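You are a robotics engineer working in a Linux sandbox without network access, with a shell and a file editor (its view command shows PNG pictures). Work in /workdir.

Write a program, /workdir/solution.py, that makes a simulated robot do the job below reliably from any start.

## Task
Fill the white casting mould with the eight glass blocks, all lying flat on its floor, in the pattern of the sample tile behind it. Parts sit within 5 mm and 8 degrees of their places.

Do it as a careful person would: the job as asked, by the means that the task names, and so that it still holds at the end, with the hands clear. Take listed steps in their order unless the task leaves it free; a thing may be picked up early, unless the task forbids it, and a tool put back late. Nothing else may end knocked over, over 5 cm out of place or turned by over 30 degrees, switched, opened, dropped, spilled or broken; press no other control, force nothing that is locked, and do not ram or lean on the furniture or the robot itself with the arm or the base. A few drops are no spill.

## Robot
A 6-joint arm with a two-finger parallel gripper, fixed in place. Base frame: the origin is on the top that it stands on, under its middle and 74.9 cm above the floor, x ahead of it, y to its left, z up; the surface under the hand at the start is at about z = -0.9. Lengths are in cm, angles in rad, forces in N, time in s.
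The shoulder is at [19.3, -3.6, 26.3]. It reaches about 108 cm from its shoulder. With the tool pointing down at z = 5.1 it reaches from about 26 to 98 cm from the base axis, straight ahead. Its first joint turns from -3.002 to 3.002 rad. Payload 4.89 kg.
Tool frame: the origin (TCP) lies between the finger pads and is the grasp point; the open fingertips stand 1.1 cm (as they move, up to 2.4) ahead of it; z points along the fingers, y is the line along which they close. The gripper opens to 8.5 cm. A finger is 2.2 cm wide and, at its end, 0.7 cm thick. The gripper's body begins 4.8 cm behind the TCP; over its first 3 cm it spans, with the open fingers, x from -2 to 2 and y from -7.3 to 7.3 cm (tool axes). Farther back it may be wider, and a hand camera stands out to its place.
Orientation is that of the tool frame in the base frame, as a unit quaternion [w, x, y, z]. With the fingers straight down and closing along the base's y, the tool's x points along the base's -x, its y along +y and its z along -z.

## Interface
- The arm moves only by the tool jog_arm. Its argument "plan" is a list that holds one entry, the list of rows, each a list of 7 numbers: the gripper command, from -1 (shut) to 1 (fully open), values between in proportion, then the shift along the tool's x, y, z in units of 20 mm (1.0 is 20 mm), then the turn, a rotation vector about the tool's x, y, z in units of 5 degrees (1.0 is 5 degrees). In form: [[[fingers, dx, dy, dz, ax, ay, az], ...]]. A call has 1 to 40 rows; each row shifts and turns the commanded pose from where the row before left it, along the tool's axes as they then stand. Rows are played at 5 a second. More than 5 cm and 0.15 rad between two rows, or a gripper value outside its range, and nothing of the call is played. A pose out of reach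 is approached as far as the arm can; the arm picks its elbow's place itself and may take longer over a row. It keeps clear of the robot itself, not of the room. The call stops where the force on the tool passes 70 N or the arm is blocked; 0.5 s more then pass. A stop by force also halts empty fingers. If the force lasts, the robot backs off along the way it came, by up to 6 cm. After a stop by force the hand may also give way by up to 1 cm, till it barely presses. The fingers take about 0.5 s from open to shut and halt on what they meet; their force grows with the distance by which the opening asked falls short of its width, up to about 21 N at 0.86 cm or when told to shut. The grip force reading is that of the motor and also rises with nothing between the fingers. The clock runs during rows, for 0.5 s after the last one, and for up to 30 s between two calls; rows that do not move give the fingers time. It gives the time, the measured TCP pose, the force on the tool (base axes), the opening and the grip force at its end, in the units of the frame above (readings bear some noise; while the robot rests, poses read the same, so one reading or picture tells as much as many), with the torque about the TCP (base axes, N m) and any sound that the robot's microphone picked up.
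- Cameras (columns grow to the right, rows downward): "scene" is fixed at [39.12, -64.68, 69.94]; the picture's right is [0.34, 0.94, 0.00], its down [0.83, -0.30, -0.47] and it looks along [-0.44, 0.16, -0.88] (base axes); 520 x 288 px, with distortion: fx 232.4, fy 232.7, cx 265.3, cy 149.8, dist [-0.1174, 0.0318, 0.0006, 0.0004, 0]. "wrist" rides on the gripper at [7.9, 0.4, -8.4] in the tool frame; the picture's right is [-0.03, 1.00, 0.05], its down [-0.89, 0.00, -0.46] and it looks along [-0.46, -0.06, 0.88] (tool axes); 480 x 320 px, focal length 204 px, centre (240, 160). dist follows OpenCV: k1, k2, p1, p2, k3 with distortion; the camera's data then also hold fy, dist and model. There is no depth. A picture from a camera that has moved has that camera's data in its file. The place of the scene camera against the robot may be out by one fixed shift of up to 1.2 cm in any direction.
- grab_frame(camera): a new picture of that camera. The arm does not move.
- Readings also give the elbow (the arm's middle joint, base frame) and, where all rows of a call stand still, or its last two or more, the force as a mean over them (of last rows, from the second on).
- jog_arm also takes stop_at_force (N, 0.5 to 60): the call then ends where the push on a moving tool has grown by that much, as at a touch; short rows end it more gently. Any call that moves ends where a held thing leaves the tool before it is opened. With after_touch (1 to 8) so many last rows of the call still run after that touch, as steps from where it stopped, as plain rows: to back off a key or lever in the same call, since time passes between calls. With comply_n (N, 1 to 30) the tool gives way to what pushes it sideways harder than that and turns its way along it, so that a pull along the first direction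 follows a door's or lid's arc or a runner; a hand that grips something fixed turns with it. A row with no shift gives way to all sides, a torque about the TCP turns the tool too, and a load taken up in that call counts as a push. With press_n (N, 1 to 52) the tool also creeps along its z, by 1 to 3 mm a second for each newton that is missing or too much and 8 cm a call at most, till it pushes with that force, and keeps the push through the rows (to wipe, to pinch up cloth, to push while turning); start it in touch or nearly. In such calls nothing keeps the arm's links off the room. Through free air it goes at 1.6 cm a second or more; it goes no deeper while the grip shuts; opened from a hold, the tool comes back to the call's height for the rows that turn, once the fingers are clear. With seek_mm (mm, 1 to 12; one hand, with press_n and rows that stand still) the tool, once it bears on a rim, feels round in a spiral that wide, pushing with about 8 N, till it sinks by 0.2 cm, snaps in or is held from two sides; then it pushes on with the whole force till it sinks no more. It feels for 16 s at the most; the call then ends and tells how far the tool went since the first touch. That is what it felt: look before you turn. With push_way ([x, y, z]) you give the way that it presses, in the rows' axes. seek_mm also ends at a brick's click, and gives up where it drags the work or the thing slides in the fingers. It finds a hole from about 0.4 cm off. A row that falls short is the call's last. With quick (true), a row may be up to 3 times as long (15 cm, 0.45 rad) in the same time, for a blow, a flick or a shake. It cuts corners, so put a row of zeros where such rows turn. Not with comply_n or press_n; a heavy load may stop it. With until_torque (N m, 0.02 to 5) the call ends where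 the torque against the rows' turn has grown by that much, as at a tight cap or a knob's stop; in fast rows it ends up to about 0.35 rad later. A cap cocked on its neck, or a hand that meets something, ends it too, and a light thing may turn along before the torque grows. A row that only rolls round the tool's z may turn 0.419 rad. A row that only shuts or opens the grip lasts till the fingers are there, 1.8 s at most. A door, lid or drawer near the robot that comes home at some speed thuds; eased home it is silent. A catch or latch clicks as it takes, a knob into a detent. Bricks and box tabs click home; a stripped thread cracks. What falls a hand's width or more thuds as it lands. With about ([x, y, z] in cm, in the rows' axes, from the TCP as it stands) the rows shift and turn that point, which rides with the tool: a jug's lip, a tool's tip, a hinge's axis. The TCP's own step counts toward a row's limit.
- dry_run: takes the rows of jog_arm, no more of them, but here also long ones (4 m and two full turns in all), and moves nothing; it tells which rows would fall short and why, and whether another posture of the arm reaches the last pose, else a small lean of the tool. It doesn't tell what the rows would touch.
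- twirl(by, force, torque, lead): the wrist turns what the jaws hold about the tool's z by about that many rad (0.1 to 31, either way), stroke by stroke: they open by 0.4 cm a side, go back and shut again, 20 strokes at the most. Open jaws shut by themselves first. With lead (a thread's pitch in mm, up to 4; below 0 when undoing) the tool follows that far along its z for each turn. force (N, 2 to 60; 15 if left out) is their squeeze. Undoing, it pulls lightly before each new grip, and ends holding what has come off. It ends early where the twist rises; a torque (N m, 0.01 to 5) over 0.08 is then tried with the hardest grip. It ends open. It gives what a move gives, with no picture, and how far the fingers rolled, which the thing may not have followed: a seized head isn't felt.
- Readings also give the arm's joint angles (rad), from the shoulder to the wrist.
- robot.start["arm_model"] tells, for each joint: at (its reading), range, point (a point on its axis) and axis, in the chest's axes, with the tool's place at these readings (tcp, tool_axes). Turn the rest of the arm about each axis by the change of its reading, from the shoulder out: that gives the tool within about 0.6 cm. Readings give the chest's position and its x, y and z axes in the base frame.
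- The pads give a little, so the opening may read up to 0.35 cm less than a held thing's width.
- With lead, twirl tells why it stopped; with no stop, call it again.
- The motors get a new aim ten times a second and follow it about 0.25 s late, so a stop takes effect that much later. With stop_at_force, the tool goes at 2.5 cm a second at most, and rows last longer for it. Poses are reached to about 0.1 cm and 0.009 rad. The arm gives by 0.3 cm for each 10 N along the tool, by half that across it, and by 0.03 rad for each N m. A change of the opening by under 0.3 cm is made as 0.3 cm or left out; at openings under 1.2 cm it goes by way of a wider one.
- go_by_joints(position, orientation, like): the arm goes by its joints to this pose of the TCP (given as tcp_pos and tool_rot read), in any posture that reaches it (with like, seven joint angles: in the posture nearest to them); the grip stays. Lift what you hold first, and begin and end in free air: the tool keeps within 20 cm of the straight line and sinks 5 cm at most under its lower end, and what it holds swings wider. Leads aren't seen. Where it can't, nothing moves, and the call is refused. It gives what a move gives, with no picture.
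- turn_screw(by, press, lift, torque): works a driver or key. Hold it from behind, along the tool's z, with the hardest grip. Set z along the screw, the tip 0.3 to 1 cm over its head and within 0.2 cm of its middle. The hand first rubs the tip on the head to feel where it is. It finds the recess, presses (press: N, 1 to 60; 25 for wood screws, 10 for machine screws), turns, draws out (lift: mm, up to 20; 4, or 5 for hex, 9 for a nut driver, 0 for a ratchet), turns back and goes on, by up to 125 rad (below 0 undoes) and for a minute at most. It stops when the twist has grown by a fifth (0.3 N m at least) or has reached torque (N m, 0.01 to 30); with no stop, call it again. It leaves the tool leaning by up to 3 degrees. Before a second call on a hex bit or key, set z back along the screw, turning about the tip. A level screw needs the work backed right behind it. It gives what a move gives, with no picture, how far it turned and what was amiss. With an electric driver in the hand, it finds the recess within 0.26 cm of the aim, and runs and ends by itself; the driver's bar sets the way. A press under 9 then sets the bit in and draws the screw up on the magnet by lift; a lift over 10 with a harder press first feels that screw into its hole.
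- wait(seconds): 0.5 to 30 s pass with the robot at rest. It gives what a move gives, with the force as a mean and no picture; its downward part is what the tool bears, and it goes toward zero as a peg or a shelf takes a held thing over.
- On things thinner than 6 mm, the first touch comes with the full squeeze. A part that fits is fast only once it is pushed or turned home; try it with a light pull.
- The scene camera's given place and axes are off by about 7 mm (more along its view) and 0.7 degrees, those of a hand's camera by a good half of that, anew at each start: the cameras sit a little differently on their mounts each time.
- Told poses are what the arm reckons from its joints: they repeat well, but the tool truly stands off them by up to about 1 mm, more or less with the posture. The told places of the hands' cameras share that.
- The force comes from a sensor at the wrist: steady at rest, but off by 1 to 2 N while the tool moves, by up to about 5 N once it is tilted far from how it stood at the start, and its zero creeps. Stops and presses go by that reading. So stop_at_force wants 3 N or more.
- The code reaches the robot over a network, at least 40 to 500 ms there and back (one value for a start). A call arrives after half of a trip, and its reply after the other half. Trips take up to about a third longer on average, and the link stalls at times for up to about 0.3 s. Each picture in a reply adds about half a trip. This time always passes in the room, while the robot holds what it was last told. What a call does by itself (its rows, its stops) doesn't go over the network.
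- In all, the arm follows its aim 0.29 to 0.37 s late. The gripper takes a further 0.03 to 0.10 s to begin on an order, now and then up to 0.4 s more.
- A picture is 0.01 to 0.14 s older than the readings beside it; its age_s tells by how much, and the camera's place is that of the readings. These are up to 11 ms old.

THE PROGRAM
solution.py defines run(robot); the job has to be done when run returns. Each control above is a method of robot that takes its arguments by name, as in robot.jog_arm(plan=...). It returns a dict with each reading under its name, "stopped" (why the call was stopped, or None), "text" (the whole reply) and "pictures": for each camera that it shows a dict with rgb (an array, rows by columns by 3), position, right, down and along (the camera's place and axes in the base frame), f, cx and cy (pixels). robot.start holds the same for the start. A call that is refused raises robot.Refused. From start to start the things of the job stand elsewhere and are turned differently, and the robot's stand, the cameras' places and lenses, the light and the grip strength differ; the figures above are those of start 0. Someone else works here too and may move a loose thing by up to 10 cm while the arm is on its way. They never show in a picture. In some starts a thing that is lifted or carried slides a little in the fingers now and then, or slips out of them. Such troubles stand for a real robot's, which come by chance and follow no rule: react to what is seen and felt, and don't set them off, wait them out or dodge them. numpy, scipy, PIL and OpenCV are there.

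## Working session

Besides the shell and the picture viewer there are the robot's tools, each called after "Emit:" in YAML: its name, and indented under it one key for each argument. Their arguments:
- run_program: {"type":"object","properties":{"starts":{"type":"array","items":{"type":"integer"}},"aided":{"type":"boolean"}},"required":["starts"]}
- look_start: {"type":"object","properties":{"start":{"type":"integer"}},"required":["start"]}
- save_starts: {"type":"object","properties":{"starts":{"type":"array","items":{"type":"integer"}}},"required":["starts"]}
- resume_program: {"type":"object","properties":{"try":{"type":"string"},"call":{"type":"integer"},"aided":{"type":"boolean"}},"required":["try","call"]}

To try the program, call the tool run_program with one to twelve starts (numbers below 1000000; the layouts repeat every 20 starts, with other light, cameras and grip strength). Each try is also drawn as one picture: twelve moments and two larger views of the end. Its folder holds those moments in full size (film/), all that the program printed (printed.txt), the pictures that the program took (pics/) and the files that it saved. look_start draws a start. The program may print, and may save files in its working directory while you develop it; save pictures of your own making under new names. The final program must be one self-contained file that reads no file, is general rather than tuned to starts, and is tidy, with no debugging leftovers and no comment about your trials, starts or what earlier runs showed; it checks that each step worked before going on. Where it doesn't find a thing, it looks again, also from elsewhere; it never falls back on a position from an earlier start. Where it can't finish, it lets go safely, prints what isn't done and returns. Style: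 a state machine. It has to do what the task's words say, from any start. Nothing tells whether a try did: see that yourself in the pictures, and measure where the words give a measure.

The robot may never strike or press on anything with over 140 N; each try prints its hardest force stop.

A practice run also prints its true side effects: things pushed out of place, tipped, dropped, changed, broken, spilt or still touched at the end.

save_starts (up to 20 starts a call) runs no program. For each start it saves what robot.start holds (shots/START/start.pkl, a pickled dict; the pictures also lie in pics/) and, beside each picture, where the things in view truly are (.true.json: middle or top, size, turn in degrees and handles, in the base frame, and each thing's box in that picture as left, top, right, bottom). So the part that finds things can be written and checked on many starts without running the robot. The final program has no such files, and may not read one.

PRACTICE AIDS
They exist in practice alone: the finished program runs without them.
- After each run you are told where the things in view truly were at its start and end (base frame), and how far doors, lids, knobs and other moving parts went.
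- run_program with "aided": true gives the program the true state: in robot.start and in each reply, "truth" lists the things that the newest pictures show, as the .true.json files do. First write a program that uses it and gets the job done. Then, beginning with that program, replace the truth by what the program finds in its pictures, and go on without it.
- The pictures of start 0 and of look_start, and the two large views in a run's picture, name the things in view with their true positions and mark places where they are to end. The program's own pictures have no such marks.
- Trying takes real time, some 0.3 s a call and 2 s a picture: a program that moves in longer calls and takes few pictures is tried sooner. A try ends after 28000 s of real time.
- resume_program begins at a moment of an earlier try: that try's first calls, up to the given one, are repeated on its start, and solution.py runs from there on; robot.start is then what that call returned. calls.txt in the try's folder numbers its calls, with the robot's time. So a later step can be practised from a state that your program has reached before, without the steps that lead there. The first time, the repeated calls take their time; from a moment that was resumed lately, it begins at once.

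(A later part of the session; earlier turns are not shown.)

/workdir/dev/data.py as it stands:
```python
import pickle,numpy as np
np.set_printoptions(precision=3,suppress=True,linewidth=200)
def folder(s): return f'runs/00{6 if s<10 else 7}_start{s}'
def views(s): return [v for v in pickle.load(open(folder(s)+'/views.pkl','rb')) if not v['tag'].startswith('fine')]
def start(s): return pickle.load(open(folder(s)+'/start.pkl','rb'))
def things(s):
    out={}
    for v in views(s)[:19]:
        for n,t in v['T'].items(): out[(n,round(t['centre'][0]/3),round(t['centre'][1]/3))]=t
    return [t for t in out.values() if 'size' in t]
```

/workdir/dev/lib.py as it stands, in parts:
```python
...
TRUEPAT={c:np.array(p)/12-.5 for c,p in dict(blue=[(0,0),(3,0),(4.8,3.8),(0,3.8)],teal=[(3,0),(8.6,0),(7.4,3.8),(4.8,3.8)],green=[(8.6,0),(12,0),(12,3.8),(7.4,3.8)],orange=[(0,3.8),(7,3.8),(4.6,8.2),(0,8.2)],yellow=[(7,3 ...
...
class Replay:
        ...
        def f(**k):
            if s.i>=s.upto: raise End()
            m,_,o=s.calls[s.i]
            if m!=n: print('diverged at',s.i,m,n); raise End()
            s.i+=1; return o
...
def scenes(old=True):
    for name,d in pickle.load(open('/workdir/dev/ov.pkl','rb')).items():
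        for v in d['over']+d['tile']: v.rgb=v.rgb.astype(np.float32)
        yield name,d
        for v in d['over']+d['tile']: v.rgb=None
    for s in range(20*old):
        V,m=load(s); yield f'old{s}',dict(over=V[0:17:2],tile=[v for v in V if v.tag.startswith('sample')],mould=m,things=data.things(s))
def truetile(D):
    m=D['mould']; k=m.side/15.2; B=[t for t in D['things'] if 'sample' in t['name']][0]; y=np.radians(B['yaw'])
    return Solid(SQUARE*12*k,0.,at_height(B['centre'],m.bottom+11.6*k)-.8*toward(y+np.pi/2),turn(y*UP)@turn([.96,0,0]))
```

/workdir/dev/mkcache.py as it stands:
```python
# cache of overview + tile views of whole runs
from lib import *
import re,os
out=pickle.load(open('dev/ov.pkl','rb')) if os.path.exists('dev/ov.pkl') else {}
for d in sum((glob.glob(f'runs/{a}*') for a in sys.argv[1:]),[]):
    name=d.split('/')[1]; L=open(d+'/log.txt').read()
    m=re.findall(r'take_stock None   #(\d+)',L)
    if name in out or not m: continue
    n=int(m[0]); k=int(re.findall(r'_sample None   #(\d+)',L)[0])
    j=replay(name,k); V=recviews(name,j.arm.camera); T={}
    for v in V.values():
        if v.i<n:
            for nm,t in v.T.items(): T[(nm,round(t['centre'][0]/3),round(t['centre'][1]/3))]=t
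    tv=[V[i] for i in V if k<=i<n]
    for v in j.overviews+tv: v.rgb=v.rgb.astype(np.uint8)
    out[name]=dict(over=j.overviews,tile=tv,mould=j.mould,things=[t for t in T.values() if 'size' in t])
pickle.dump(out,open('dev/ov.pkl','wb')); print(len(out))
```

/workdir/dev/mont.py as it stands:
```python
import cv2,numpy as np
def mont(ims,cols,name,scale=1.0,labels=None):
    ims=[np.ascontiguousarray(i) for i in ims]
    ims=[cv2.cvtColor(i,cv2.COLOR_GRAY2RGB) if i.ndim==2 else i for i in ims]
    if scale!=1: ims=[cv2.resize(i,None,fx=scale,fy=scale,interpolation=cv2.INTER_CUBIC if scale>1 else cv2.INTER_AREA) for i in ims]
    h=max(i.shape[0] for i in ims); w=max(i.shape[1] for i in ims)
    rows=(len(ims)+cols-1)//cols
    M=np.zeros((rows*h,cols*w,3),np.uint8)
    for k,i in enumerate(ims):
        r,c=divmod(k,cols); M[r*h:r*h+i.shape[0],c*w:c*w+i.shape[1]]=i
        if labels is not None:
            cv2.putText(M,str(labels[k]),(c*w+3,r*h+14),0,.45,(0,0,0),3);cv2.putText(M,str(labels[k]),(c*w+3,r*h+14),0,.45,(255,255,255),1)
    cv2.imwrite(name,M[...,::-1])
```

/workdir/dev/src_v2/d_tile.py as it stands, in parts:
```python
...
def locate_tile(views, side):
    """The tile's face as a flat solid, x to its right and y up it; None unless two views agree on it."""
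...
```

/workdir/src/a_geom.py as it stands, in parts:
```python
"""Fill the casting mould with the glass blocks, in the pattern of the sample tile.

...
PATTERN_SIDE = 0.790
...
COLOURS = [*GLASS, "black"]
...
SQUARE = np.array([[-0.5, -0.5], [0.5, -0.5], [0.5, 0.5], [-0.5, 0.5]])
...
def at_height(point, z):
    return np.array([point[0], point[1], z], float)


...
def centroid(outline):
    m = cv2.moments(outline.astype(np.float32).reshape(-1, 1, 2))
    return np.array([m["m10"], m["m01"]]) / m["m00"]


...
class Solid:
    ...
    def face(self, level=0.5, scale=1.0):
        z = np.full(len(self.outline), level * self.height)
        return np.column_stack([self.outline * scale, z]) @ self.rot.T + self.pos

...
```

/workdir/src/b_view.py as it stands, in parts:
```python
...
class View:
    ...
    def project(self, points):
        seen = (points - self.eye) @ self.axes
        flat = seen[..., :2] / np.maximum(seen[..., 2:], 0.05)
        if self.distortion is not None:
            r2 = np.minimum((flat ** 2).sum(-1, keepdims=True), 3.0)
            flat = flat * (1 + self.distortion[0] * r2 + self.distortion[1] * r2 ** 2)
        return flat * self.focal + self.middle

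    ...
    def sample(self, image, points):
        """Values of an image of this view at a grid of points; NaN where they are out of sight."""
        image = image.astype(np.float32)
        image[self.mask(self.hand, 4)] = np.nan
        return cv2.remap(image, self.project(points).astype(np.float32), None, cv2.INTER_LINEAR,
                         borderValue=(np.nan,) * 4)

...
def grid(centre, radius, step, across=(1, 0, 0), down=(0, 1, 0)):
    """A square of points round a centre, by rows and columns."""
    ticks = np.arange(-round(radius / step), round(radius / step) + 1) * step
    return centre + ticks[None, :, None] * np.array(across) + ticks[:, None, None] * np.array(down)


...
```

```bash
cd /workdir; python dev/sum.py 015; python dev/rep.py 015
```

```text
015_start21 read_sample:2 approach:44 grasp:41 carry:11 lost:6 search:31 inspect:18 set_aside:15 insert:6 gauge:11 nudge:4 pat[0.3] proud 0 gauge -0.01..0.01 | err 13.10 yaw 19 tilt 0 dz 1.4 #1042
015_start22 read_sample:2 approach:32 grasp:26 carry:12 lost:4 search:21 inspect:28 set_aside:6 gauge:10 nudge:3 pat[0.12] proud 0 gauge -0.03..0.01 KEY | err 0.24 yaw 1 tilt 0 dz 0.0 #897
015_start23 approach:21 grasp:19 carry:12 inspect:17 lost:4 search:6 set_aside:6 pat[0.09] proud 0 gauge -0.02..-0.00 | err 0.29 yaw 1 tilt 0 dz 0.0 #561
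015_start28 read_sample:2 approach:40 grasp:20 carry:18 insert:12 inspect:17 gauge:9 search:20 lost:6 set_aside:6 nudge:3 pat[0.15] proud 0 gauge -0.02..0.01 | err 0.23 yaw 0 tilt 0 dz 0.0 #814
015_start29 read_sample:2 approach:35 grasp:26 carry:32 lost:4 search:7 inspect:21 set_aside:13 insert:28 pat[0.04] proud 0 gauge -0.03..0.03 | err 0.29 yaw 1 tilt 0 dz 0.0 #853
015_start35 read_sample:7 pat[] proud 0 | err 38.52 yaw 172 tilt 0 dz 0.0 #78
== 015_start21
RED#78 lost search <red 1.47 e0.6 t0/13 y-1> grasp w3.83/3.44 set_aside ! grasp carry insert gauge 
PURPLE#187 lost search <pur 1.81 e0.4 t180/180 y0> search <pur 1.70 e0.4 t180/180 y1> nudge ! search <pur 1.39 e1.8 t0/180 y-22> search <pur 1.68 e0.4 t180/180 y0> grasp w3.83/3.49 set_aside ! lost search <pur 1.76 e0.4 t180/180 y1> grasp set_aside ! search <pur 1.89 e0.3 t90/90 y0> nudge ! search gauge 
PURPLE#348 search <pur 1.45 e0.5 t0/0 y-3> grasp w3.80/3.49 search grasp carry insert gauge 
BLACK#413 search grasp w3.72/3.42 search grasp w3.76/3.42 set_aside ! <bla 1.49 e0.3 t0/0 y4> grasp w3.83/3.42 search grasp w3.80/3.42 search grasp w3.76/3.42 set_aside ! grasp w3.72/3.42 search grasp w3.80/3.42 search grasp w3.72/3.42 set_aside ! grasp w3.83/3.42 search grasp w3.72/3.42 search <bla 1.44 e0.4 t0/0 y0> grasp w3.72/3.42 set_aside ! grasp w3.72/3.42 search grasp w3.72/3.42 search <bla 1.42 e0.4 t0/0 y0> grasp w3.72/3.42 set_aside ! <bla 1.37 e0.3 t0/0 y3> grasp w3.87/3.42 search <bla 1.34 e0.4 t0/0 y2> grasp w3.76/3.42 search grasp w3.83/3.42 set_aside ! grasp w3.80/3.42 search grasp w3.80/3.42 search grasp set_aside ! grasp carry lost search <gre 1.59 e0.3 t90/90 y-1> grasp w3.96/4.34 set_aside ! search <gre 1.76 e0.3 t180/180 y0> grasp set_aside ! search <gre 1.71 e0.3 t90/90 y0> grasp set_aside ! grasp carry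 insert gauge 
ORANGE#906 lost search nudge ! search gauge 
ORANGE#962 lost search gauge 
ORANGE#985 nudge ! search gauge 
== 015_start22
RED#78 lost search grasp set_aside ! grasp carry insert gauge 
TEAL#158 lost search <tea 1.78 e0.3 t90/90 y0> grasp set_aside ! search grasp carry insert gauge 
PURPLE#222 search grasp carry insert gauge 
ORANGE#358 lost search <ora 1.27 e1.4 t180/90 y-179> grasp w2.08/3.95 search <ora 1.36 e3.1 t73/90 y-1> search <ora 1.36 e3.2 t0/90 y-140> search <ora 1.35 e1.6 t180/90 y177> grasp w2.08/3.95 search <ora 1.34 e2.8 t76/90 y-1> grasp w0.00/5.78 search <ora 1.43 e1.7 t180/90 y179> grasp w2.08/3.95 search <ora 1.32 e2.0 t157/90 y-179> grasp w2.52/3.95 search <ora 1.40 e2.7 t76/90 y-2> grasp w2.20/5.78 search <ora 1.29 e1.4 t0/90 y0> <blu 1.55 e1.7 t0/0 y139> grasp w2.04/3.95 search <ora 1.26 e2.5 t19/90 y-2> <blu 1.32 e1.3 t0/0 y154> grasp w2.00/3.95 search <ora 1.42 e1.5 t0/90 y0> <blu 1.63 e1.6 t0/0 y0> grasp w6.64/5.78 set_aside ! nudge ! search nudge ! search gauge 
ORANGE#709 search <ora 1.93 e0.4 t90/90 y0> grasp w6.20/5.78 set_aside ! search grasp carry insert gauge 
YELLOW#800 lost search grasp set_aside ! nudge ! search gauge 
== 015_start23
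TEAL#102 lost search grasp set_aside ! grasp carry insert gauge 
PURPLE#182 lost search grasp set_aside ! grasp carry insert gauge 
BLACK#255 search <bla 1.44 e0.4 t0/0 y0> grasp carry lost search grasp ! search <bla 1.54 e0.4 t0/0 y0> grasp w3.92/4.25 set_aside ! <bla 1.31 e0.5 t0/0 y0> grasp carry insert gauge 
GREEN#380 lost search grasp set_aside ! grasp carry insert gauge 
== 015_start28
BLACK#162 search <bla 1.20 t0> search <bla 1.20 t0> search <bla 1.20 t0> search <bla 1.20 t0> search <bla 1.20 t0> search <bla 1.20 t0> search <bla 1.20 t0> search <bla 1.20 e0.4 t0/0 y0> grasp carry insert gauge 
GREEN#302 lost search <gre 1.71 e0.2 t1/180 y72> grasp w4.16/4.53 set_aside ! nudge ! search <gre 1.62 e0.3 t0/180 y86> gauge 
GREEN#474 search <gre 1.76 e0.4 t180/180 y0> grasp set_aside ! search <gre 1.85 e0.3 t90/90 y-77> grasp set_aside ! search grasp carry ! lost search grasp carry insert gauge 
BLUE#585 lost search nudge ! search gauge 
ORANGE#654 lost search grasp carry ! lost search grasp carry insert nudge ! search gauge 
YELLOW#765 lost search grasp carry insert gauge 
== 015_start29
RED#78 lost search grasp set_aside ! grasp carry insert gauge 
BLACK#248 lost search <bla 1.51 e0.4 t0/0 y0> grasp set_aside ! grasp carry insert gauge 
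GREEN#328 lost search <gre 1.70 e0.3 t0/180 y0> <gre 1.55 e0.3 t0/180 y2> grasp carry insert ! carry insert ! carry insert ! carry insert ! carry insert ! set_aside ! <gre 1.45 e0.2 t0/180 y0> grasp carry insert ! carry insert ! carry insert ! carry insert ! carry insert ! set_aside ! <gre 1.40 e0.3 t0/180 y1> grasp carry insert ! carry insert ! carry insert ! carry insert ! carry insert ! set_aside ! <gre 1.54 e0.2 t0/180 y-178> <gre 1.60 e0.2 t0/180 y-177> grasp set_aside ! <gre 1.63 e0.3 t0/180 y0> <gre 1.52 e0.3 t0/180 y0> grasp carry insert ! carry insert ! carry insert ! carry insert ! carry insert ! set_aside ! <gre 1.45 e0.2 t0/180 y-178> <gre 1.51 e0.2 t0/180 y1> <gre 1.45 e0.2 t0/180 y-179> <gre 1.51 e0.2 t0/180 y-179> grasp set_aside ! <gre 1.56 e0.2 t0/180 y1> <gre 1.58 e0.2 t0/180 y73> <gre 1.56 e0.1 t0/180 y73> grasp w4.44/3.96 search <gre 1.76 e0.3 t180/180 y0> grasp set_aside ! search <gre 1.79 e0.4 t90/90 y-177> grasp set_aside ! search grasp carry insert gauge 
BLUE#725 lost search <blu 1.72 e0.5 t14/14 y0> grasp set_aside ! grasp carry insert gauge 
== 015_start35
```

```bash
cd /workdir; sed -i "s/m=re.findall(r'take_stock None   #(\\\\d+)',L)/m=re.findall(r'(?:take_stock|withdraw) None   #(\\\\d+)',L)/" dev/mkcache.py; python dev/mkcache.py 015 | tail -1; cat dev/t_tile.py; grep -h -E "tile|pattern|survey " runs/015_start35/log.txt runs/015_start21/log.txt; cat > dev/t.py <<'E'
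from lib import *
ims=[]
for name,D in scenes(False):
    if name not in('015_start35','015_start21','013_start10'): continue
    t=truetile(D); V=D['tile'][3:6] or D['tile']; f,s=locate_tile(V,PATTERN_SIDE*D['mould'].side); print(name,t.pos,np.degrees(t.yaw),s,f and f.pos,len(D['tile']))
    for v in V:
        im=cv2.resize(v.rgb.astype(np.uint8),None,fx=3,fy=3,interpolation=cv2.INTER_CUBIC)
        if f:
            for p in (v.project(f.face())+.5)*3: cv2.circle(im,(int(p[0]),int(p[1])),2,(255,255,255),-1)
        c=v.project(t.pos)*3; ims.append(cv2.getRectSubPix(im,(360,360),(float(c[0]),float(c[1]))))
mont(ims,3,'v/a.png',1)
E
python dev/t.py
```

```text
26
from lib import *
for name,D in scenes():
    t=truetile(D); m=D['mould']; g=guess_tile(D['over'],m); out=[]
    for i in range(0,len(D['tile']),3):
        S=D['tile'][i:i+3]
        tile,sup=locate_tile(S,m.side*PATTERN_SIDE)
        if tile is None: out.append('none'); continue
        pat=read_pattern(S,tile)
        out.append('sup %.2f tilt %.1f yaw %.1f size %.3f err %s'%(sup,np.degrees(tile.tilt),np.degrees(wrap(tile.yaw-t.yaw)),tile.side/t.side,pat and np.sort(PATTERN_ERROR(pat))[[-1,-3]]))
    print(name,g and round(length(g.pos-t.pos),1),' | '.join(out))
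5.90 survey None   #4
  survey 9 (18.10 -64.65 0.39 2.47 14.32) 1.00 [ 0.26  0.07  0.07  0.   -0.   -0.  ]
  tile 3 0.90 ([ 41.81 -66.5   10.91] -65.61 55.06 1.01)
  tile 2 1.00 ([ 41.73 -66.53  11.06] -65.35 54.53 1.00)
  tile 3 0.95 ([ 41.8  -66.52  10.95] -65.39 55.22 1.01)
  tile 2 1.00 ([ 41.69 -66.53  10.98] -65.95 55.65 1.00)
  tile 3 0.72 ([ 41.8  -66.51  11.03] -65.34 55.24 1.01)
  tile 3 1.00 ([ 41.84 -66.51  11.02] -65.20 53.48 1.01)
4.30 survey None   #4
  survey 9 (39.84 -50.39 0.83 2.41 15.27) 1.00 [-0.06  0.   -0.02 -0.   -0.    0.01]
  tile 3 0.95 ([ 63.47 -45.52  11.66] -57.37 55.28 1.00)
  tile 3 0.93 ([ 63.45 -45.56  11.44] -56.89 59.44 1.00)
  pattern [0.28 0.22 0.28 0.24 0.25 0.17 0.22 0.3 ]
013_start10 [ 78.57 -20.43   9.51] -66.0 0.9427083333333334 [ 79.   -20.31   9.61] 3
015_start35 [ 41.67 -66.63  11.13] -66.0 0.984375 [ 41.72 -66.53  11.05] 16
015_start21 [ 63.43 -45.64  11.65] -57.00000000000001 0.9270833333333334 [ 63.45 -45.56  11.44] 6
```

View /workdir/v/a.png

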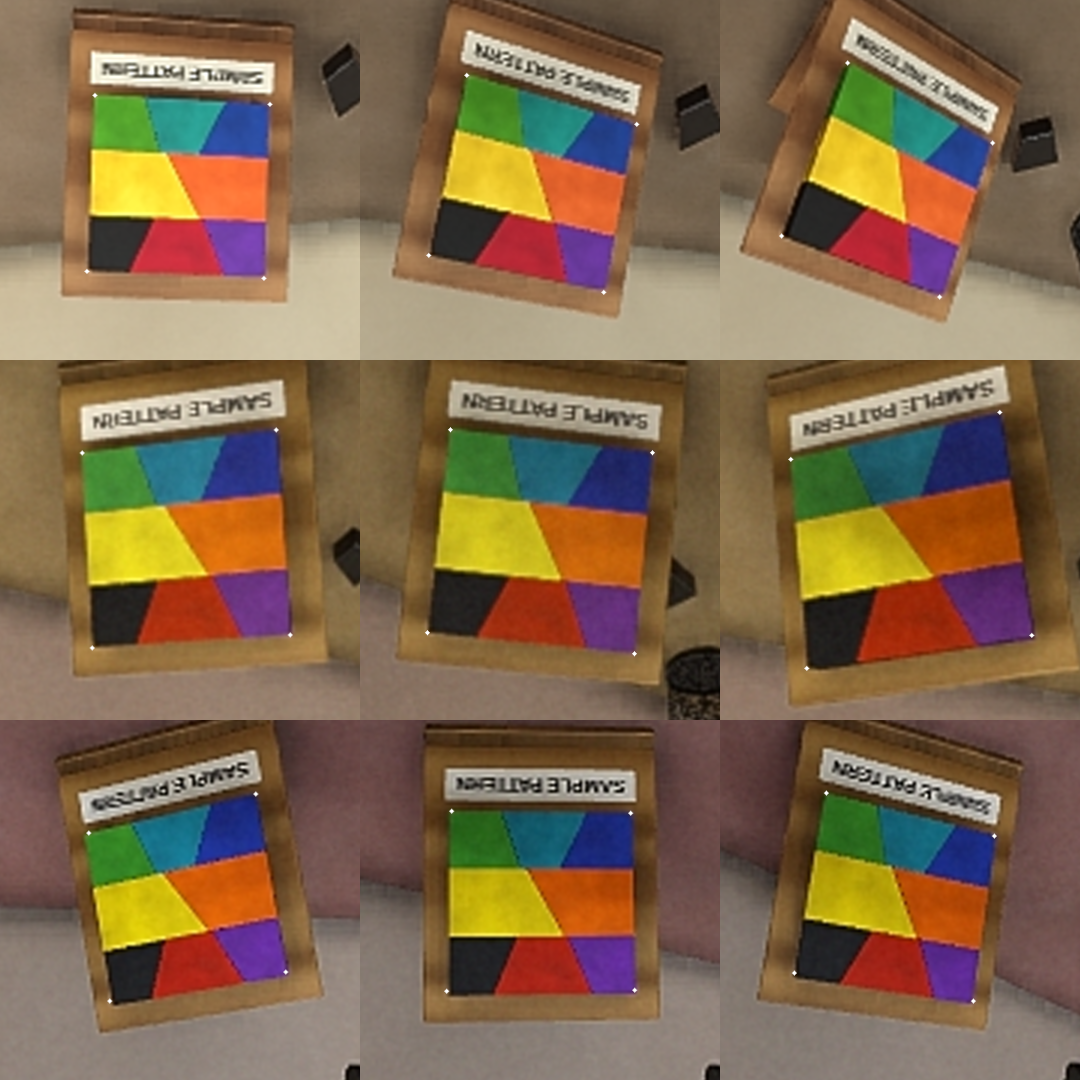

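```bash
cd /workdir; cat > dev/t_col.py <<'E'
from lib import *
TT=[];BB=[];N=[];TB=[]
def hsv(c): 
    h=cv2.cvtColor(np.float32(c).reshape(1,-1,3),cv2.COLOR_RGB2HSV)[0]; h[:,0]=(h[:,0]+40)%360-40; return h
for name,D in scenes():
    t=truetile(D); m=D['mould']; v=D['tile'][1]; w=v.camera.white
    P=np.array([[t.pos+t.rot[:,:2]@(centroid(TRUEPAT[c])*t.side+d) for d in SQUARE*.8] for c in COLOURS]+[[t.pos+t.rot[:,:2]@(d*[1.2,.5]*t.side) for d in SQUARE]])
    TT.append(np.nanmean(v.sample(v.rgb,P),1)/w); N.append(name); B=[]
    for c in COLOURS:
        b=[x for x in D['things'] if x['name']==c+' glass block'][0]
        B.append(np.nanmedian(np.array([v.sample(v.rgb,grid(at_height(b['centre'],m.top-.2),.4,.4)) for v in D['over']]).reshape(-1,3),0)/w)
    B.append(np.nanmedian(np.array([v.sample(v.rgb,grid(at_height(m.pos,m.bottom),20,2)) for v in D['over']]).reshape(-1,3),0)/w)
    BB.append(B)
TT=np.array(TT);BB=np.array(BB); pickle.dump((N,TT,BB),open('dev/col.pkl','wb'))
for i,c in enumerate(COLOURS+['board/table']):
    a,b=hsv(TT[:,i]),hsv(BB[:,i]); f=lambda a:' '.join('%.2f/%.2f/%.2f'%tuple(np.nanpercentile(a[:,k],[0,50,100])) if k else '%d/%d/%d'%tuple(np.nanpercentile(a[:,k],[0,50,100])) for k in range(3))
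    print(c,'tile',f(a),'| block',f(b),'| corr %.2f'%np.corrcoef(a[:,0],b[:,0])[0,1],'diff sd %.1f'%np.std(a[:,0]-b[:,0]),np.median(TT[:,i],0))
for n in('015_start22','015_start28','015_start35'): print(n,hsv(BB[N.index(n)])[[0,1,2,7,8]].ravel())
E
python dev/t_col.py 2>&1 | grep -v Warn; python dev/t_tile.py | grep old | awk '{print $(NF-1)}' | tr '\n' ' '
```

```text
red tile -15/-3/13 0.70/0.78/0.93 0.69/0.82/1.03 | block -13/-2/13 0.76/0.84/0.97 0.71/0.88/1.05 | corr 0.99 diff sd 0.6 [0.82 0.18 0.22]
orange tile 10/18/29 0.69/0.83/0.99 0.84/1.01/1.27 | block 12/19/29 0.72/0.84/1.00 0.86/1.05/1.28 | corr 0.97 diff sd 0.8 [1.01 0.43 0.17]
yellow tile 45/50/58 0.70/0.84/1.00 0.92/1.09/1.27 | block 45/50/58 0.75/0.89/1.00 0.79/1.03/1.14 | corr 0.94 diff sd 0.8 [1.09 0.93 0.17]
green tile 97/102/113 0.61/0.73/0.89 0.47/0.59/0.74 | block 95/101/111 0.61/0.76/0.91 0.57/0.75/0.89 | corr 0.97 diff sd 0.8 [0.27 0.59 0.15]
teal tile 168/179/195 0.67/0.77/0.91 0.43/0.55/0.78 | block 169/180/195 0.62/0.73/0.86 0.60/0.68/0.81 | corr 0.99 diff sd 0.7 [0.12 0.53 0.53]
blue tile 220/226/234 0.71/0.77/0.87 0.41/0.58/0.79 | block 220/226/234 0.69/0.77/0.84 0.54/0.68/0.90 | corr 0.93 diff sd 1.0 [0.12 0.23 0.58]
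purple tile 261/266/276 0.58/0.65/0.74 0.57/0.76/0.95 | block 264/268/278 0.58/0.67/0.77 0.58/0.75/0.94 | corr 0.93 diff sd 1.0 [0.47 0.26 0.76]
black tile -26/218/280 0.01/0.06/0.12 0.13/0.19/0.24 | block -5/23/39 0.09/0.18/0.57 0.11/0.17/0.21 | corr -0.09 diff sd 64.1 [0.18 0.18 0.19]
board/table tile 23/29/38 0.36/0.49/0.62 0.48/0.63/0.75 | block 6/27/46 0.21/0.30/0.42 0.53/0.63/0.84 | corr 0.50 diff sd 9.6 [0.63 0.47 0.33]
015_start22 [-2.43  0.89  0.8  20.2   0.9   1.05 51.85  0.98  1.03 23.87  0.25  0.16 39.85  0.39  0.54]
015_start28 [ 0.81  0.82  0.91 22.71  0.88  1.   52.79  0.93  0.99 27.94  0.17  0.13 46.51  0.35  0.55]
015_start35 [13.59  0.96  0.71 29.8   0.97  0.86 58.29  0.89  0.79 36.15  0.23  0.16 39.47  0.34  0.61]
err [0.12 [0.17 0.1 [0.12 [0.2 [0.1 [0.14 [0.09 [0.11 [0.14 0.1 [0.15 [0.16 [0.12 [0.1 [0.1 [0.18 [0.15 [0.13 
```

```bash
cd /workdir && ls && ls dev src && wc -l src/*.py && cat dev/build.sh && cat src/a_geom.py src/b_view.py
```

```text
dev
pics
runs
shots
solution.py
src
start0
v
dev:
build.sh
cal.pkl
cal0.pkl
col.pkl
col.py
data.py
e_tmp.py
ed.py
explib.py
fit0.py
lib.py
loads.pkl
mkcache.py
mkload.py
mont.py
moves.py
ov.pkl
pats.pkl
prof.py
rec.py
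rep.py
sab.py
src_v1
src_v2
sum.py
t.py
t_block.py
t_col.py
t_grips.py
t_load.py
t_mould.py
t_room.py
t_room2.py
t_tile.py

src:
a_geom.py
b_view.py
c_mould.py
d_tile.py
e_block.py
f_room.py
g_arm.py
h_plan.py
i_job.py
  238 src/a_geom.py
  192 src/b_view.py
   68 src/c_mould.py
  116 src/d_tile.py
  153 src/e_block.py
  137 src/f_room.py
  155 src/g_arm.py
  123 src/h_plan.py
  537 src/i_job.py
 1719 total
#!/bin/bash
cd /workdir; cat src/*.py dev/rec.py $1 > solution.py; python -c "import solution"; wc -l solution.py
"""Fill the casting mould with the glass blocks, in the pattern of the sample tile.

Lengths are in cm and angles in rad, in the robot's base frame unless said otherwise.
"""
from collections import Counter
from dataclasses import dataclass, replace
from functools import lru_cache
from heapq import heapify, heappop, heappush
from itertools import combinations, product

import cv2
import numpy as np
from scipy import ndimage
from scipy.optimize import least_squares
from scipy.spatial.transform import Rotation

# Proportions of the casting set, as fractions of the mould's outer side.
MOULD_HEIGHT = 0.158
MOULD_DEPTH = 0.066
MOULD_MOUTH = 0.829
MOULD_INSIDE = 0.803
PATTERN_SIDE = 0.790
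BLOCK_HEIGHT = 0.145
MOULD_SIDES = np.arange(13.0, 18.1, 0.5)
BLOCK_PLAY = 0.05
WALL_PUSH = 0.04
BLOCK_BEVEL = 0.035
ROOM_RADIUS = 60
ROOM_HEIGHT = 28
STAND_RADIUS = 44
STAND_HEIGHT = 14
CRUISE = 32.0
MARGIN = 2.5
REGRIP_COST = 6.0
FULL_OPENING = 8.52
MAX_ROWS = 40
LEANS = np.radians([0, 10, -10, 20, -20, 30, -30, 40, 50, 60])
SIDESTEPS = ((0, 0), (0.1, 0.1), (-0.1, -0.1), (0.1, -0.1), (-0.1, 0.1))
SKEWS = (0.0, 0.3, -0.3)

# Coloured glass: its range of hue (degrees), least saturation and least brightness (white is 1).
GLASS = {"red": (-30, 7, 0.49, 0.22), "orange": (7, 32, 0.56, 0.42), "yellow": (37, 68, 0.56, 0.42),
         "green": (72, 138, 0.36, 0.12), "teal": (142, 204, 0.30, 0.12), "blue": (204, 247, 0.30, 0.12),
         "purple": (247, 310, 0.30, 0.12)}
COLOURS = [*GLASS, "black"]

UP = np.array([0.0, 0.0, 1.0])
SQUARE = np.array([[-0.5, -0.5], [0.5, -0.5], [0.5, 0.5], [-0.5, 0.5]])
# The edges of a four-sided prism: first and last corner, then the faces to the left and to the right.
EDGES = np.array([edge for i in range(4) for edge in
                  ([i, (i + 1) % 4, 4, i], [i + 4, (i + 1) % 4 + 4, i, 5], [i, i + 4, i, (i - 1) % 4])])


# ---------------------------------------------------------------- geometry

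def turn(vector):
    return cv2.Rodrigues(np.array(vector, float))[0]


def turn_vector(rot):
    return Rotation.from_matrix(rot).as_rotvec()


def turn_between(first, second):
    """The shortest turn from one direction to another, as a vector."""
    axis = np.cross(first, second)
    return unit(axis) * np.arctan2(length(axis), first @ second)


def wrap(angle, period=2 * np.pi):
    return (angle + period / 2) % period - period / 2


def toward(angle):
    return np.array([np.cos(angle), np.sin(angle), 0.0])


def bearing(vector):
    return np.arctan2(vector[1], vector[0])


def length(vector):
    return np.linalg.norm(vector, axis=-1)


def unit(vector):
    return vector / np.maximum(length(vector), 1e-9)[..., None]


def at_height(point, z):
    return np.array([point[0], point[1], z], float)


def side_lines(outline):
    """Outward normals and offsets of the sides of an anticlockwise convex outline."""
    along = unit(np.roll(outline, -1, 0) - outline)
    normals = np.c_[along[:, 1], -along[:, 0]]
    return normals, (normals * outline).sum(1)


def outline_of(normals, offsets):
    return np.array([np.linalg.solve(normals[[i - 1, i]], offsets[[i - 1, i]]) for i in range(len(normals))])


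def hull(points):
    return cv2.convexHull(np.ascontiguousarray(points, np.float32))[:, 0].astype(float)


def centroid(outline):
    m = cv2.moments(outline.astype(np.float32).reshape(-1, 1, 2))
    return np.array([m["m10"], m["m01"]]) / m["m00"]


def gap(first, second):
    """Room between two convex outlines; below zero where they overlap."""
    def beyond(a, b):
        normals, offsets = side_lines(a)
        return ((b @ normals.T).min(0) - offsets).max()
    return max(beyond(first, second), beyond(second, first))


@dataclass(eq=False)
class Solid:
    """A convex prism: its outline and height, and the pose of its middle."""
    outline: np.ndarray
    height: float
    pos: np.ndarray
    rot: np.ndarray

    @property
    def yaw(self):
        return bearing(self.rot[:, 0])

    @property
    def tilt(self):
        return np.arccos(np.clip(self.rot[2, 2], -1, 1))

    @property
    def side(self):
        return np.ptp(self.outline[:, 1])

    @property
    def top(self):
        return self.corners()[:, 2].max()

    @property
    def bottom(self):
        return self.corners()[:, 2].min()

    def face(self, level=0.5, scale=1.0):
        z = np.full(len(self.outline), level * self.height)
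        return np.column_stack([self.outline * scale, z]) @ self.rot.T + self.pos

    def corners(self):
        return np.vstack([self.face(0.5), self.face(-0.5)])

    def footprint(self):
        return hull(self.corners()[:, :2])

    def moved(self, shift, twist=(0, 0, 0)):
        return replace(self, pos=self.pos + shift, rot=self.rot @ turn(twist))

    def laid_on(self, level):
        return replace(self, pos=at_height(self.pos, level + self.height / 2), rot=turn(self.yaw * UP))

    def carried(self, pos, rot):
        """This solid, given in a frame at pos and rot, in that frame's parent."""
        return replace(self, pos=pos + rot @ self.pos, rot=rot @ self.rot)

    def relative(self, pos, rot):
        return self.carried(-rot.T @ pos, rot.T)

    def grown(self, margin):
        normals, offsets = side_lines(self.outline)
        return replace(self, outline=outline_of(normals, offsets + margin), height=self.height + 2 * margin)

    def planes(self):
        """Normals and offsets of the sides, the top and the bottom."""
        normals, offsets = side_lines(self.outline)
        normals = np.vstack([np.c_[normals, 0 * offsets], UP, -UP]) @ self.rot.T
        return normals, np.r_[offsets, self.height / 2, self.height / 2] + normals @ self.pos

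    def edges_seen(self, eye):
        """Corner pairs of the edges that face the eye, and which of them form the silhouette."""
        normals, offsets = self.planes()
        faces = (normals @ eye > offsets)[EDGES[:, 2:]].sum(1)
        return EDGES[faces > 0, :2], faces[faces > 0] == 1

    def entry(self, eye, rays):
        """How many ray lengths from the eye the solid begins; infinite where a ray misses it."""
        normals, offsets = self.planes()
        rate = rays @ normals.T + 1e-12
        crossing = (offsets - normals @ eye) / rate
        enter = np.where(rate < 0, crossing, 0).max(-1)
        return np.where(enter < np.where(rate > 0, crossing, np.inf).min(-1), enter, np.inf)

    def hides(self, eye, points):
        return self.entry(eye, points - eye) < 1


def apart(first, second):
    """How far a solid's corners move, at most, between two of its poses."""
    return length(first.corners() - second.corners()).max()


def room_round(points, solids):
    """How far the nearest of a set of points is from the solids; below zero if it is inside one."""
    return np.min([(points @ normals.T - offsets).max(-1).min(-1)
                   for normals, offsets in (solid.planes() for solid in solids)], 0)


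def box(low, high):
    low, high = np.minimum(low, high), np.maximum(low, high)
    return Solid(SQUARE * (high - low)[:2], high[2] - low[2], (low + high) / 2, np.eye(3))


def table_solid(height):
    return box([-200, -200, height - 20], [200, 200, height])


def mould_solid(x, y, yaw, rim, side):
    height = MOULD_HEIGHT * side
    return Solid(SQUARE * side, height, np.array([x, y, rim - height / 2]), turn(yaw * UP))


def fingertip(opening):
    """How far the fingertips stand ahead of the TCP: they swing on parallel links."""
    return np.sqrt(5.7 ** 2 - (opening / 2 - 0.6) ** 2) - 3.26


def finger_solids(opening):
    """The fingers in the tool frame: the two pads, their backs, their links and the palm."""
    half, tip = opening / 2, fingertip(opening)
    parts = [(1.1, 0.7, tip - 3.8, tip), (0.7, 1.4, tip - 3.8, tip - 1.0), (1.4, 2.8, -6.0, tip - 4.0)]
    fingers = [box([-wide, sign * half, back], [wide, sign * (half + thick), front])
               for wide, thick, back, front in parts for sign in (1, -1)]
    return fingers + [box([-2.0, -7.3, -7.8], [2.0, 7.3, -5.8])]


# ---------------------------------------------------------------- pictures

class Camera:
    """What has been learnt about a camera: the error of its mount, and how it shows white."""

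    def __init__(self):
        self.error = np.zeros(6)
        self.white = np.full(3, 215.0, np.float32)


class View:
    """One picture, with the place it was taken from and the hand that stands in it."""

    def __init__(self, picture, camera, hand=()):
        self.rgb = np.asarray(picture["rgb"], np.float32)
        self.camera = camera
        self.hand = list(hand)
        self.told_eye = np.array(picture["position"], float)
        self.told_axes = np.array([picture["right"], picture["down"], picture["along"]], float).T
        self.focal = np.array([picture["f"], picture.get("fy", picture["f"])])
        self.middle = np.array([picture["cx"], picture["cy"]]) - 0.5
        self.distortion = picture.get("dist")
        self.size = np.array(self.rgb.shape[1::-1])

    @property
    def eye(self):
        return self.told_eye + self.told_axes @ self.camera.error[:3]

    @property
    def axes(self):
        return self.told_axes @ turn(self.camera.error[3:])

    def project(self, points):
        seen = (points - self.eye) @ self.axes
        flat = seen[..., :2] / np.maximum(seen[..., 2:], 0.05)
        if self.distortion is not None:
            r2 = np.minimum((flat ** 2).sum(-1, keepdims=True), 3.0)
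            flat = flat * (1 + self.distortion[0] * r2 + self.distortion[1] * r2 ** 2)
        return flat * self.focal + self.middle

    def rays(self, pixels):
        flat = (pixels - self.middle) / self.focal
        return unit(np.concatenate([flat, np.ones_like(flat[..., :1])], -1) @ self.axes.T)

    def covers(self, pixels, border=0):
        return ((pixels >= border) & (pixels <= self.size - 1 - border)).all(-1)

    def mask(self, solids, margin=0):
        mask = np.zeros(self.rgb.shape[:2], np.uint8)
        for solid in solids:
            cv2.fillConvexPoly(mask, np.round(hull(self.project(solid.corners())) * 16).astype(np.int32), 1, shift=4)
        return cv2.dilate(mask, np.ones((2 * margin + 1,) * 2, np.uint8)) > 0

    def depth(self, solids):
        """For each pixel, how far it is to the nearest of the solids."""
        depth = np.full(self.rgb.shape[:2], np.inf)
        for solid in solids:
            covered = self.mask([solid])
            depth[covered] = np.minimum(depth[covered], solid.entry(self.eye, self.rays(np.argwhere(covered)[:, ::-1])))
        return depth

    def sample(self, image, points):
        """Values of an image of this view at a grid of points; NaN where they are out of sight."""
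        image = image.astype(np.float32)
        image[self.mask(self.hand, 4)] = np.nan
        return cv2.remap(image, self.project(points).astype(np.float32), None, cv2.INTER_LINEAR,
                         borderValue=(np.nan,) * 4)

    def hsv(self):
        return cv2.split(cv2.cvtColor(cv2.GaussianBlur(self.rgb / self.camera.white, (0, 0), 0.6), cv2.COLOR_RGB2HSV))

    def glass(self, colour, shaded=False):
        """How much each pixel looks like glass of this colour, lit or also shaded, from 0 to 1."""
        hue, saturation, value = self.hsv()
        if colour == "black":
            return ramp(value * (1 + 2 * saturation), 0.45, 0.33)
        first, last, palest, darkest = np.add(GLASS[colour], np.multiply(shaded, (-12, 8, 0, -0.3)))
        return (ramp(np.abs(wrap(hue - (first + last) / 2, 360)) - (last - first) / 2, 3, -3)
                * ramp(saturation - palest, -0.06, 0.06) * ramp(value - darkest, -0.05, 0.05))

    def whiteness(self):
        """How much each pixel stands out as white from the table, from 0 to 1."""
        level = (self.rgb / self.camera.white).min(2)
        table = np.percentile(level[~self.mask(self.hand, 4)], 40)
        return ramp(level / table, 1.15, 1.7)


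def ramp(values, zero, one):
    return np.clip((values - zero) / (one - zero), 0, 1)


def best_of(fits):
    """Of pairs of a thing and its score, the one that scores highest."""
    return max(fits, key=lambda fit: fit[1])


def soften(misses, scale):
    """Misses for a least-squares fit, with those far beyond the scale played down."""
    return np.sign(misses) * scale * np.sqrt(np.log1p((misses / scale) ** 2))


def grid(centre, radius, step, across=(1, 0, 0), down=(0, 1, 0)):
    """A square of points round a centre, by rows and columns."""
    ticks = np.arange(-round(radius / step), round(radius / step) + 1) * step
    return centre + ticks[None, :, None] * np.array(across) + ticks[:, None, None] * np.array(down)


def stencil(outline, step, radius):
    """An outline about the origin, drawn with soft edges on such a square of points."""
    cells = 2 * round(radius / step) + 1
    fine = np.zeros((4 * cells, 4 * cells), np.float32)
    cv2.fillConvexPoly(fine, np.round((outline / step + cells / 2) * 4 - 0.5).astype(np.int32), 1)
    return cv2.resize(fine, (cells, cells), interpolation=cv2.INTER_AREA)


def match(evidence, inside, around):
    """For each place, the mean evidence under one stencil less that under another."""
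    kernel = inside / inside.sum() - around / around.sum()
    return cv2.filter2D(np.nan_to_num(evidence - 0.5).astype(np.float32), -1, kernel, borderType=cv2.BORDER_CONSTANT)


def find_edges(view, segments, reach, blockers):
    """Look across each segment, at many places, for the picture's nearest strong edge.

    Gives the pixels found, which of the places are in sight and which of them show an edge.
    """
    share = np.linspace(0.1, 0.9, 16)[None, :, None]
    points = segments[:, :1] * (1 - share) + segments[:, 1:] * share
    pixels = view.project(points)
    along = unit(pixels[:, -1] - pixels[:, 0])[:, None, None]
    normal = along[..., ::-1] * [1, -1]
    steps = np.arange(-reach - 0.75, reach + 0.8, 0.25)
    lines = pixels[:, :, None] + steps[:, None] * normal
    profile = np.mean([cv2.remap(view.rgb, (lines + shift * along).reshape(-1, len(steps), 2).astype(np.float32),
                                 None, cv2.INTER_CUBIC, borderMode=cv2.BORDER_REPLICATE) for shift in (-1, 0, 1)], 0)
    profile = profile ** 2 / (2 * profile.mean((1, 2), keepdims=True) + 10)
    strength = length(profile[:, 6:] - profile[:, :-6])
    steps = steps[4:-4]
    before, here, after = strength[:, :-2], strength[:, 1:-1], strength[:, 2:]
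    peaks = np.where((here >= before) & (here > after) & (here > 9), here, 0)
    best = np.arange(len(peaks)), (np.sqrt(peaks) * np.exp(-(steps / reach) ** 2)).argmax(1)
    bend = np.minimum(before[best] - 2 * here[best] + after[best], -1e-6)
    offset = steps[best[1]] + 0.25 * np.clip(0.5 * (before[best] - after[best]) / bend, -1, 1)
    in_sight = view.covers(pixels, 3) & (length(pixels[:, -1] - pixels[:, 0]) > 4)[:, None]
    for solid in [*(part.grown(0.15) for part in view.hand), *blockers]:
        in_sight &= ~solid.hides(view.eye, points + 0.12 * UP)
    found = pixels + offset.reshape(*in_sight.shape, 1) * normal[:, 0]
    return found, in_sight, in_sight & (peaks[best] > 0).reshape(in_sight.shape)


def fit_edges(views, corners, edges, guess, spread, reaches, blockers=()):
    """Fit a wire model to the edges in the views.

    corners(x) gives the model's corners for the parameters x; edges(x, view) gives the corner pairs
    that the view sees and which of them must show. spread is how far each parameter may be from
    the guess (0 holds it). Gives the parameters and the share of those edges that showed.
    """
    guess, spread = np.array(guess, float), np.array(spread, float)
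    basis = np.diag(spread)[spread > 0]
    change = np.zeros(len(basis))

    def misses(points, view, pairs, found):
        ends = view.project(points)[pairs]
        along = unit(ends[:, 1] - ends[:, 0])
        return ((found - ends[:, :1]) * (along[:, None, ::-1] * [1, -1])).sum(-1)

    def observe(reach):
        x = guess + change @ basis
        points = corners(x)
        for view in views:
            pairs, needed = edges(x, view)
            found, in_sight, shown = find_edges(view, points[pairs], reach, blockers)
            weight = np.minimum(length(np.diff(view.project(points)[pairs], axis=1)) / 40, 1)
            yield view, pairs, found, shown, np.sqrt(weight) * (0.5 + 0.5 * needed[:, None]), \
                weight * in_sight * needed[:, None]

    def residuals(trial, sightings, scale):
        points = corners(guess + trial @ basis)
        return np.concatenate([0.5 * trial] + [(weight * soften(misses(points, view, pairs, found), scale))[shown]
                                               for view, pairs, found, shown, weight, _ in sightings])

    for reach in reaches:
        change = least_squares(residuals, change, args=(list(observe(reach)), reach / 4), ftol=1e-4, max_nfev=25).x
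    x = guess + change @ basis
    hits = dues = 0.0
    for view, pairs, found, shown, _, due in observe(2.5):
        tolerance = max(1.1, 0.09 * view.focal[0] / length(corners(x).mean(0) - view.eye))
        hits += due[shown & (np.abs(misses(corners(x), view, pairs, found)) < tolerance)].sum()
        dues += due.sum()
    return x, hits / max(dues, 16)
```

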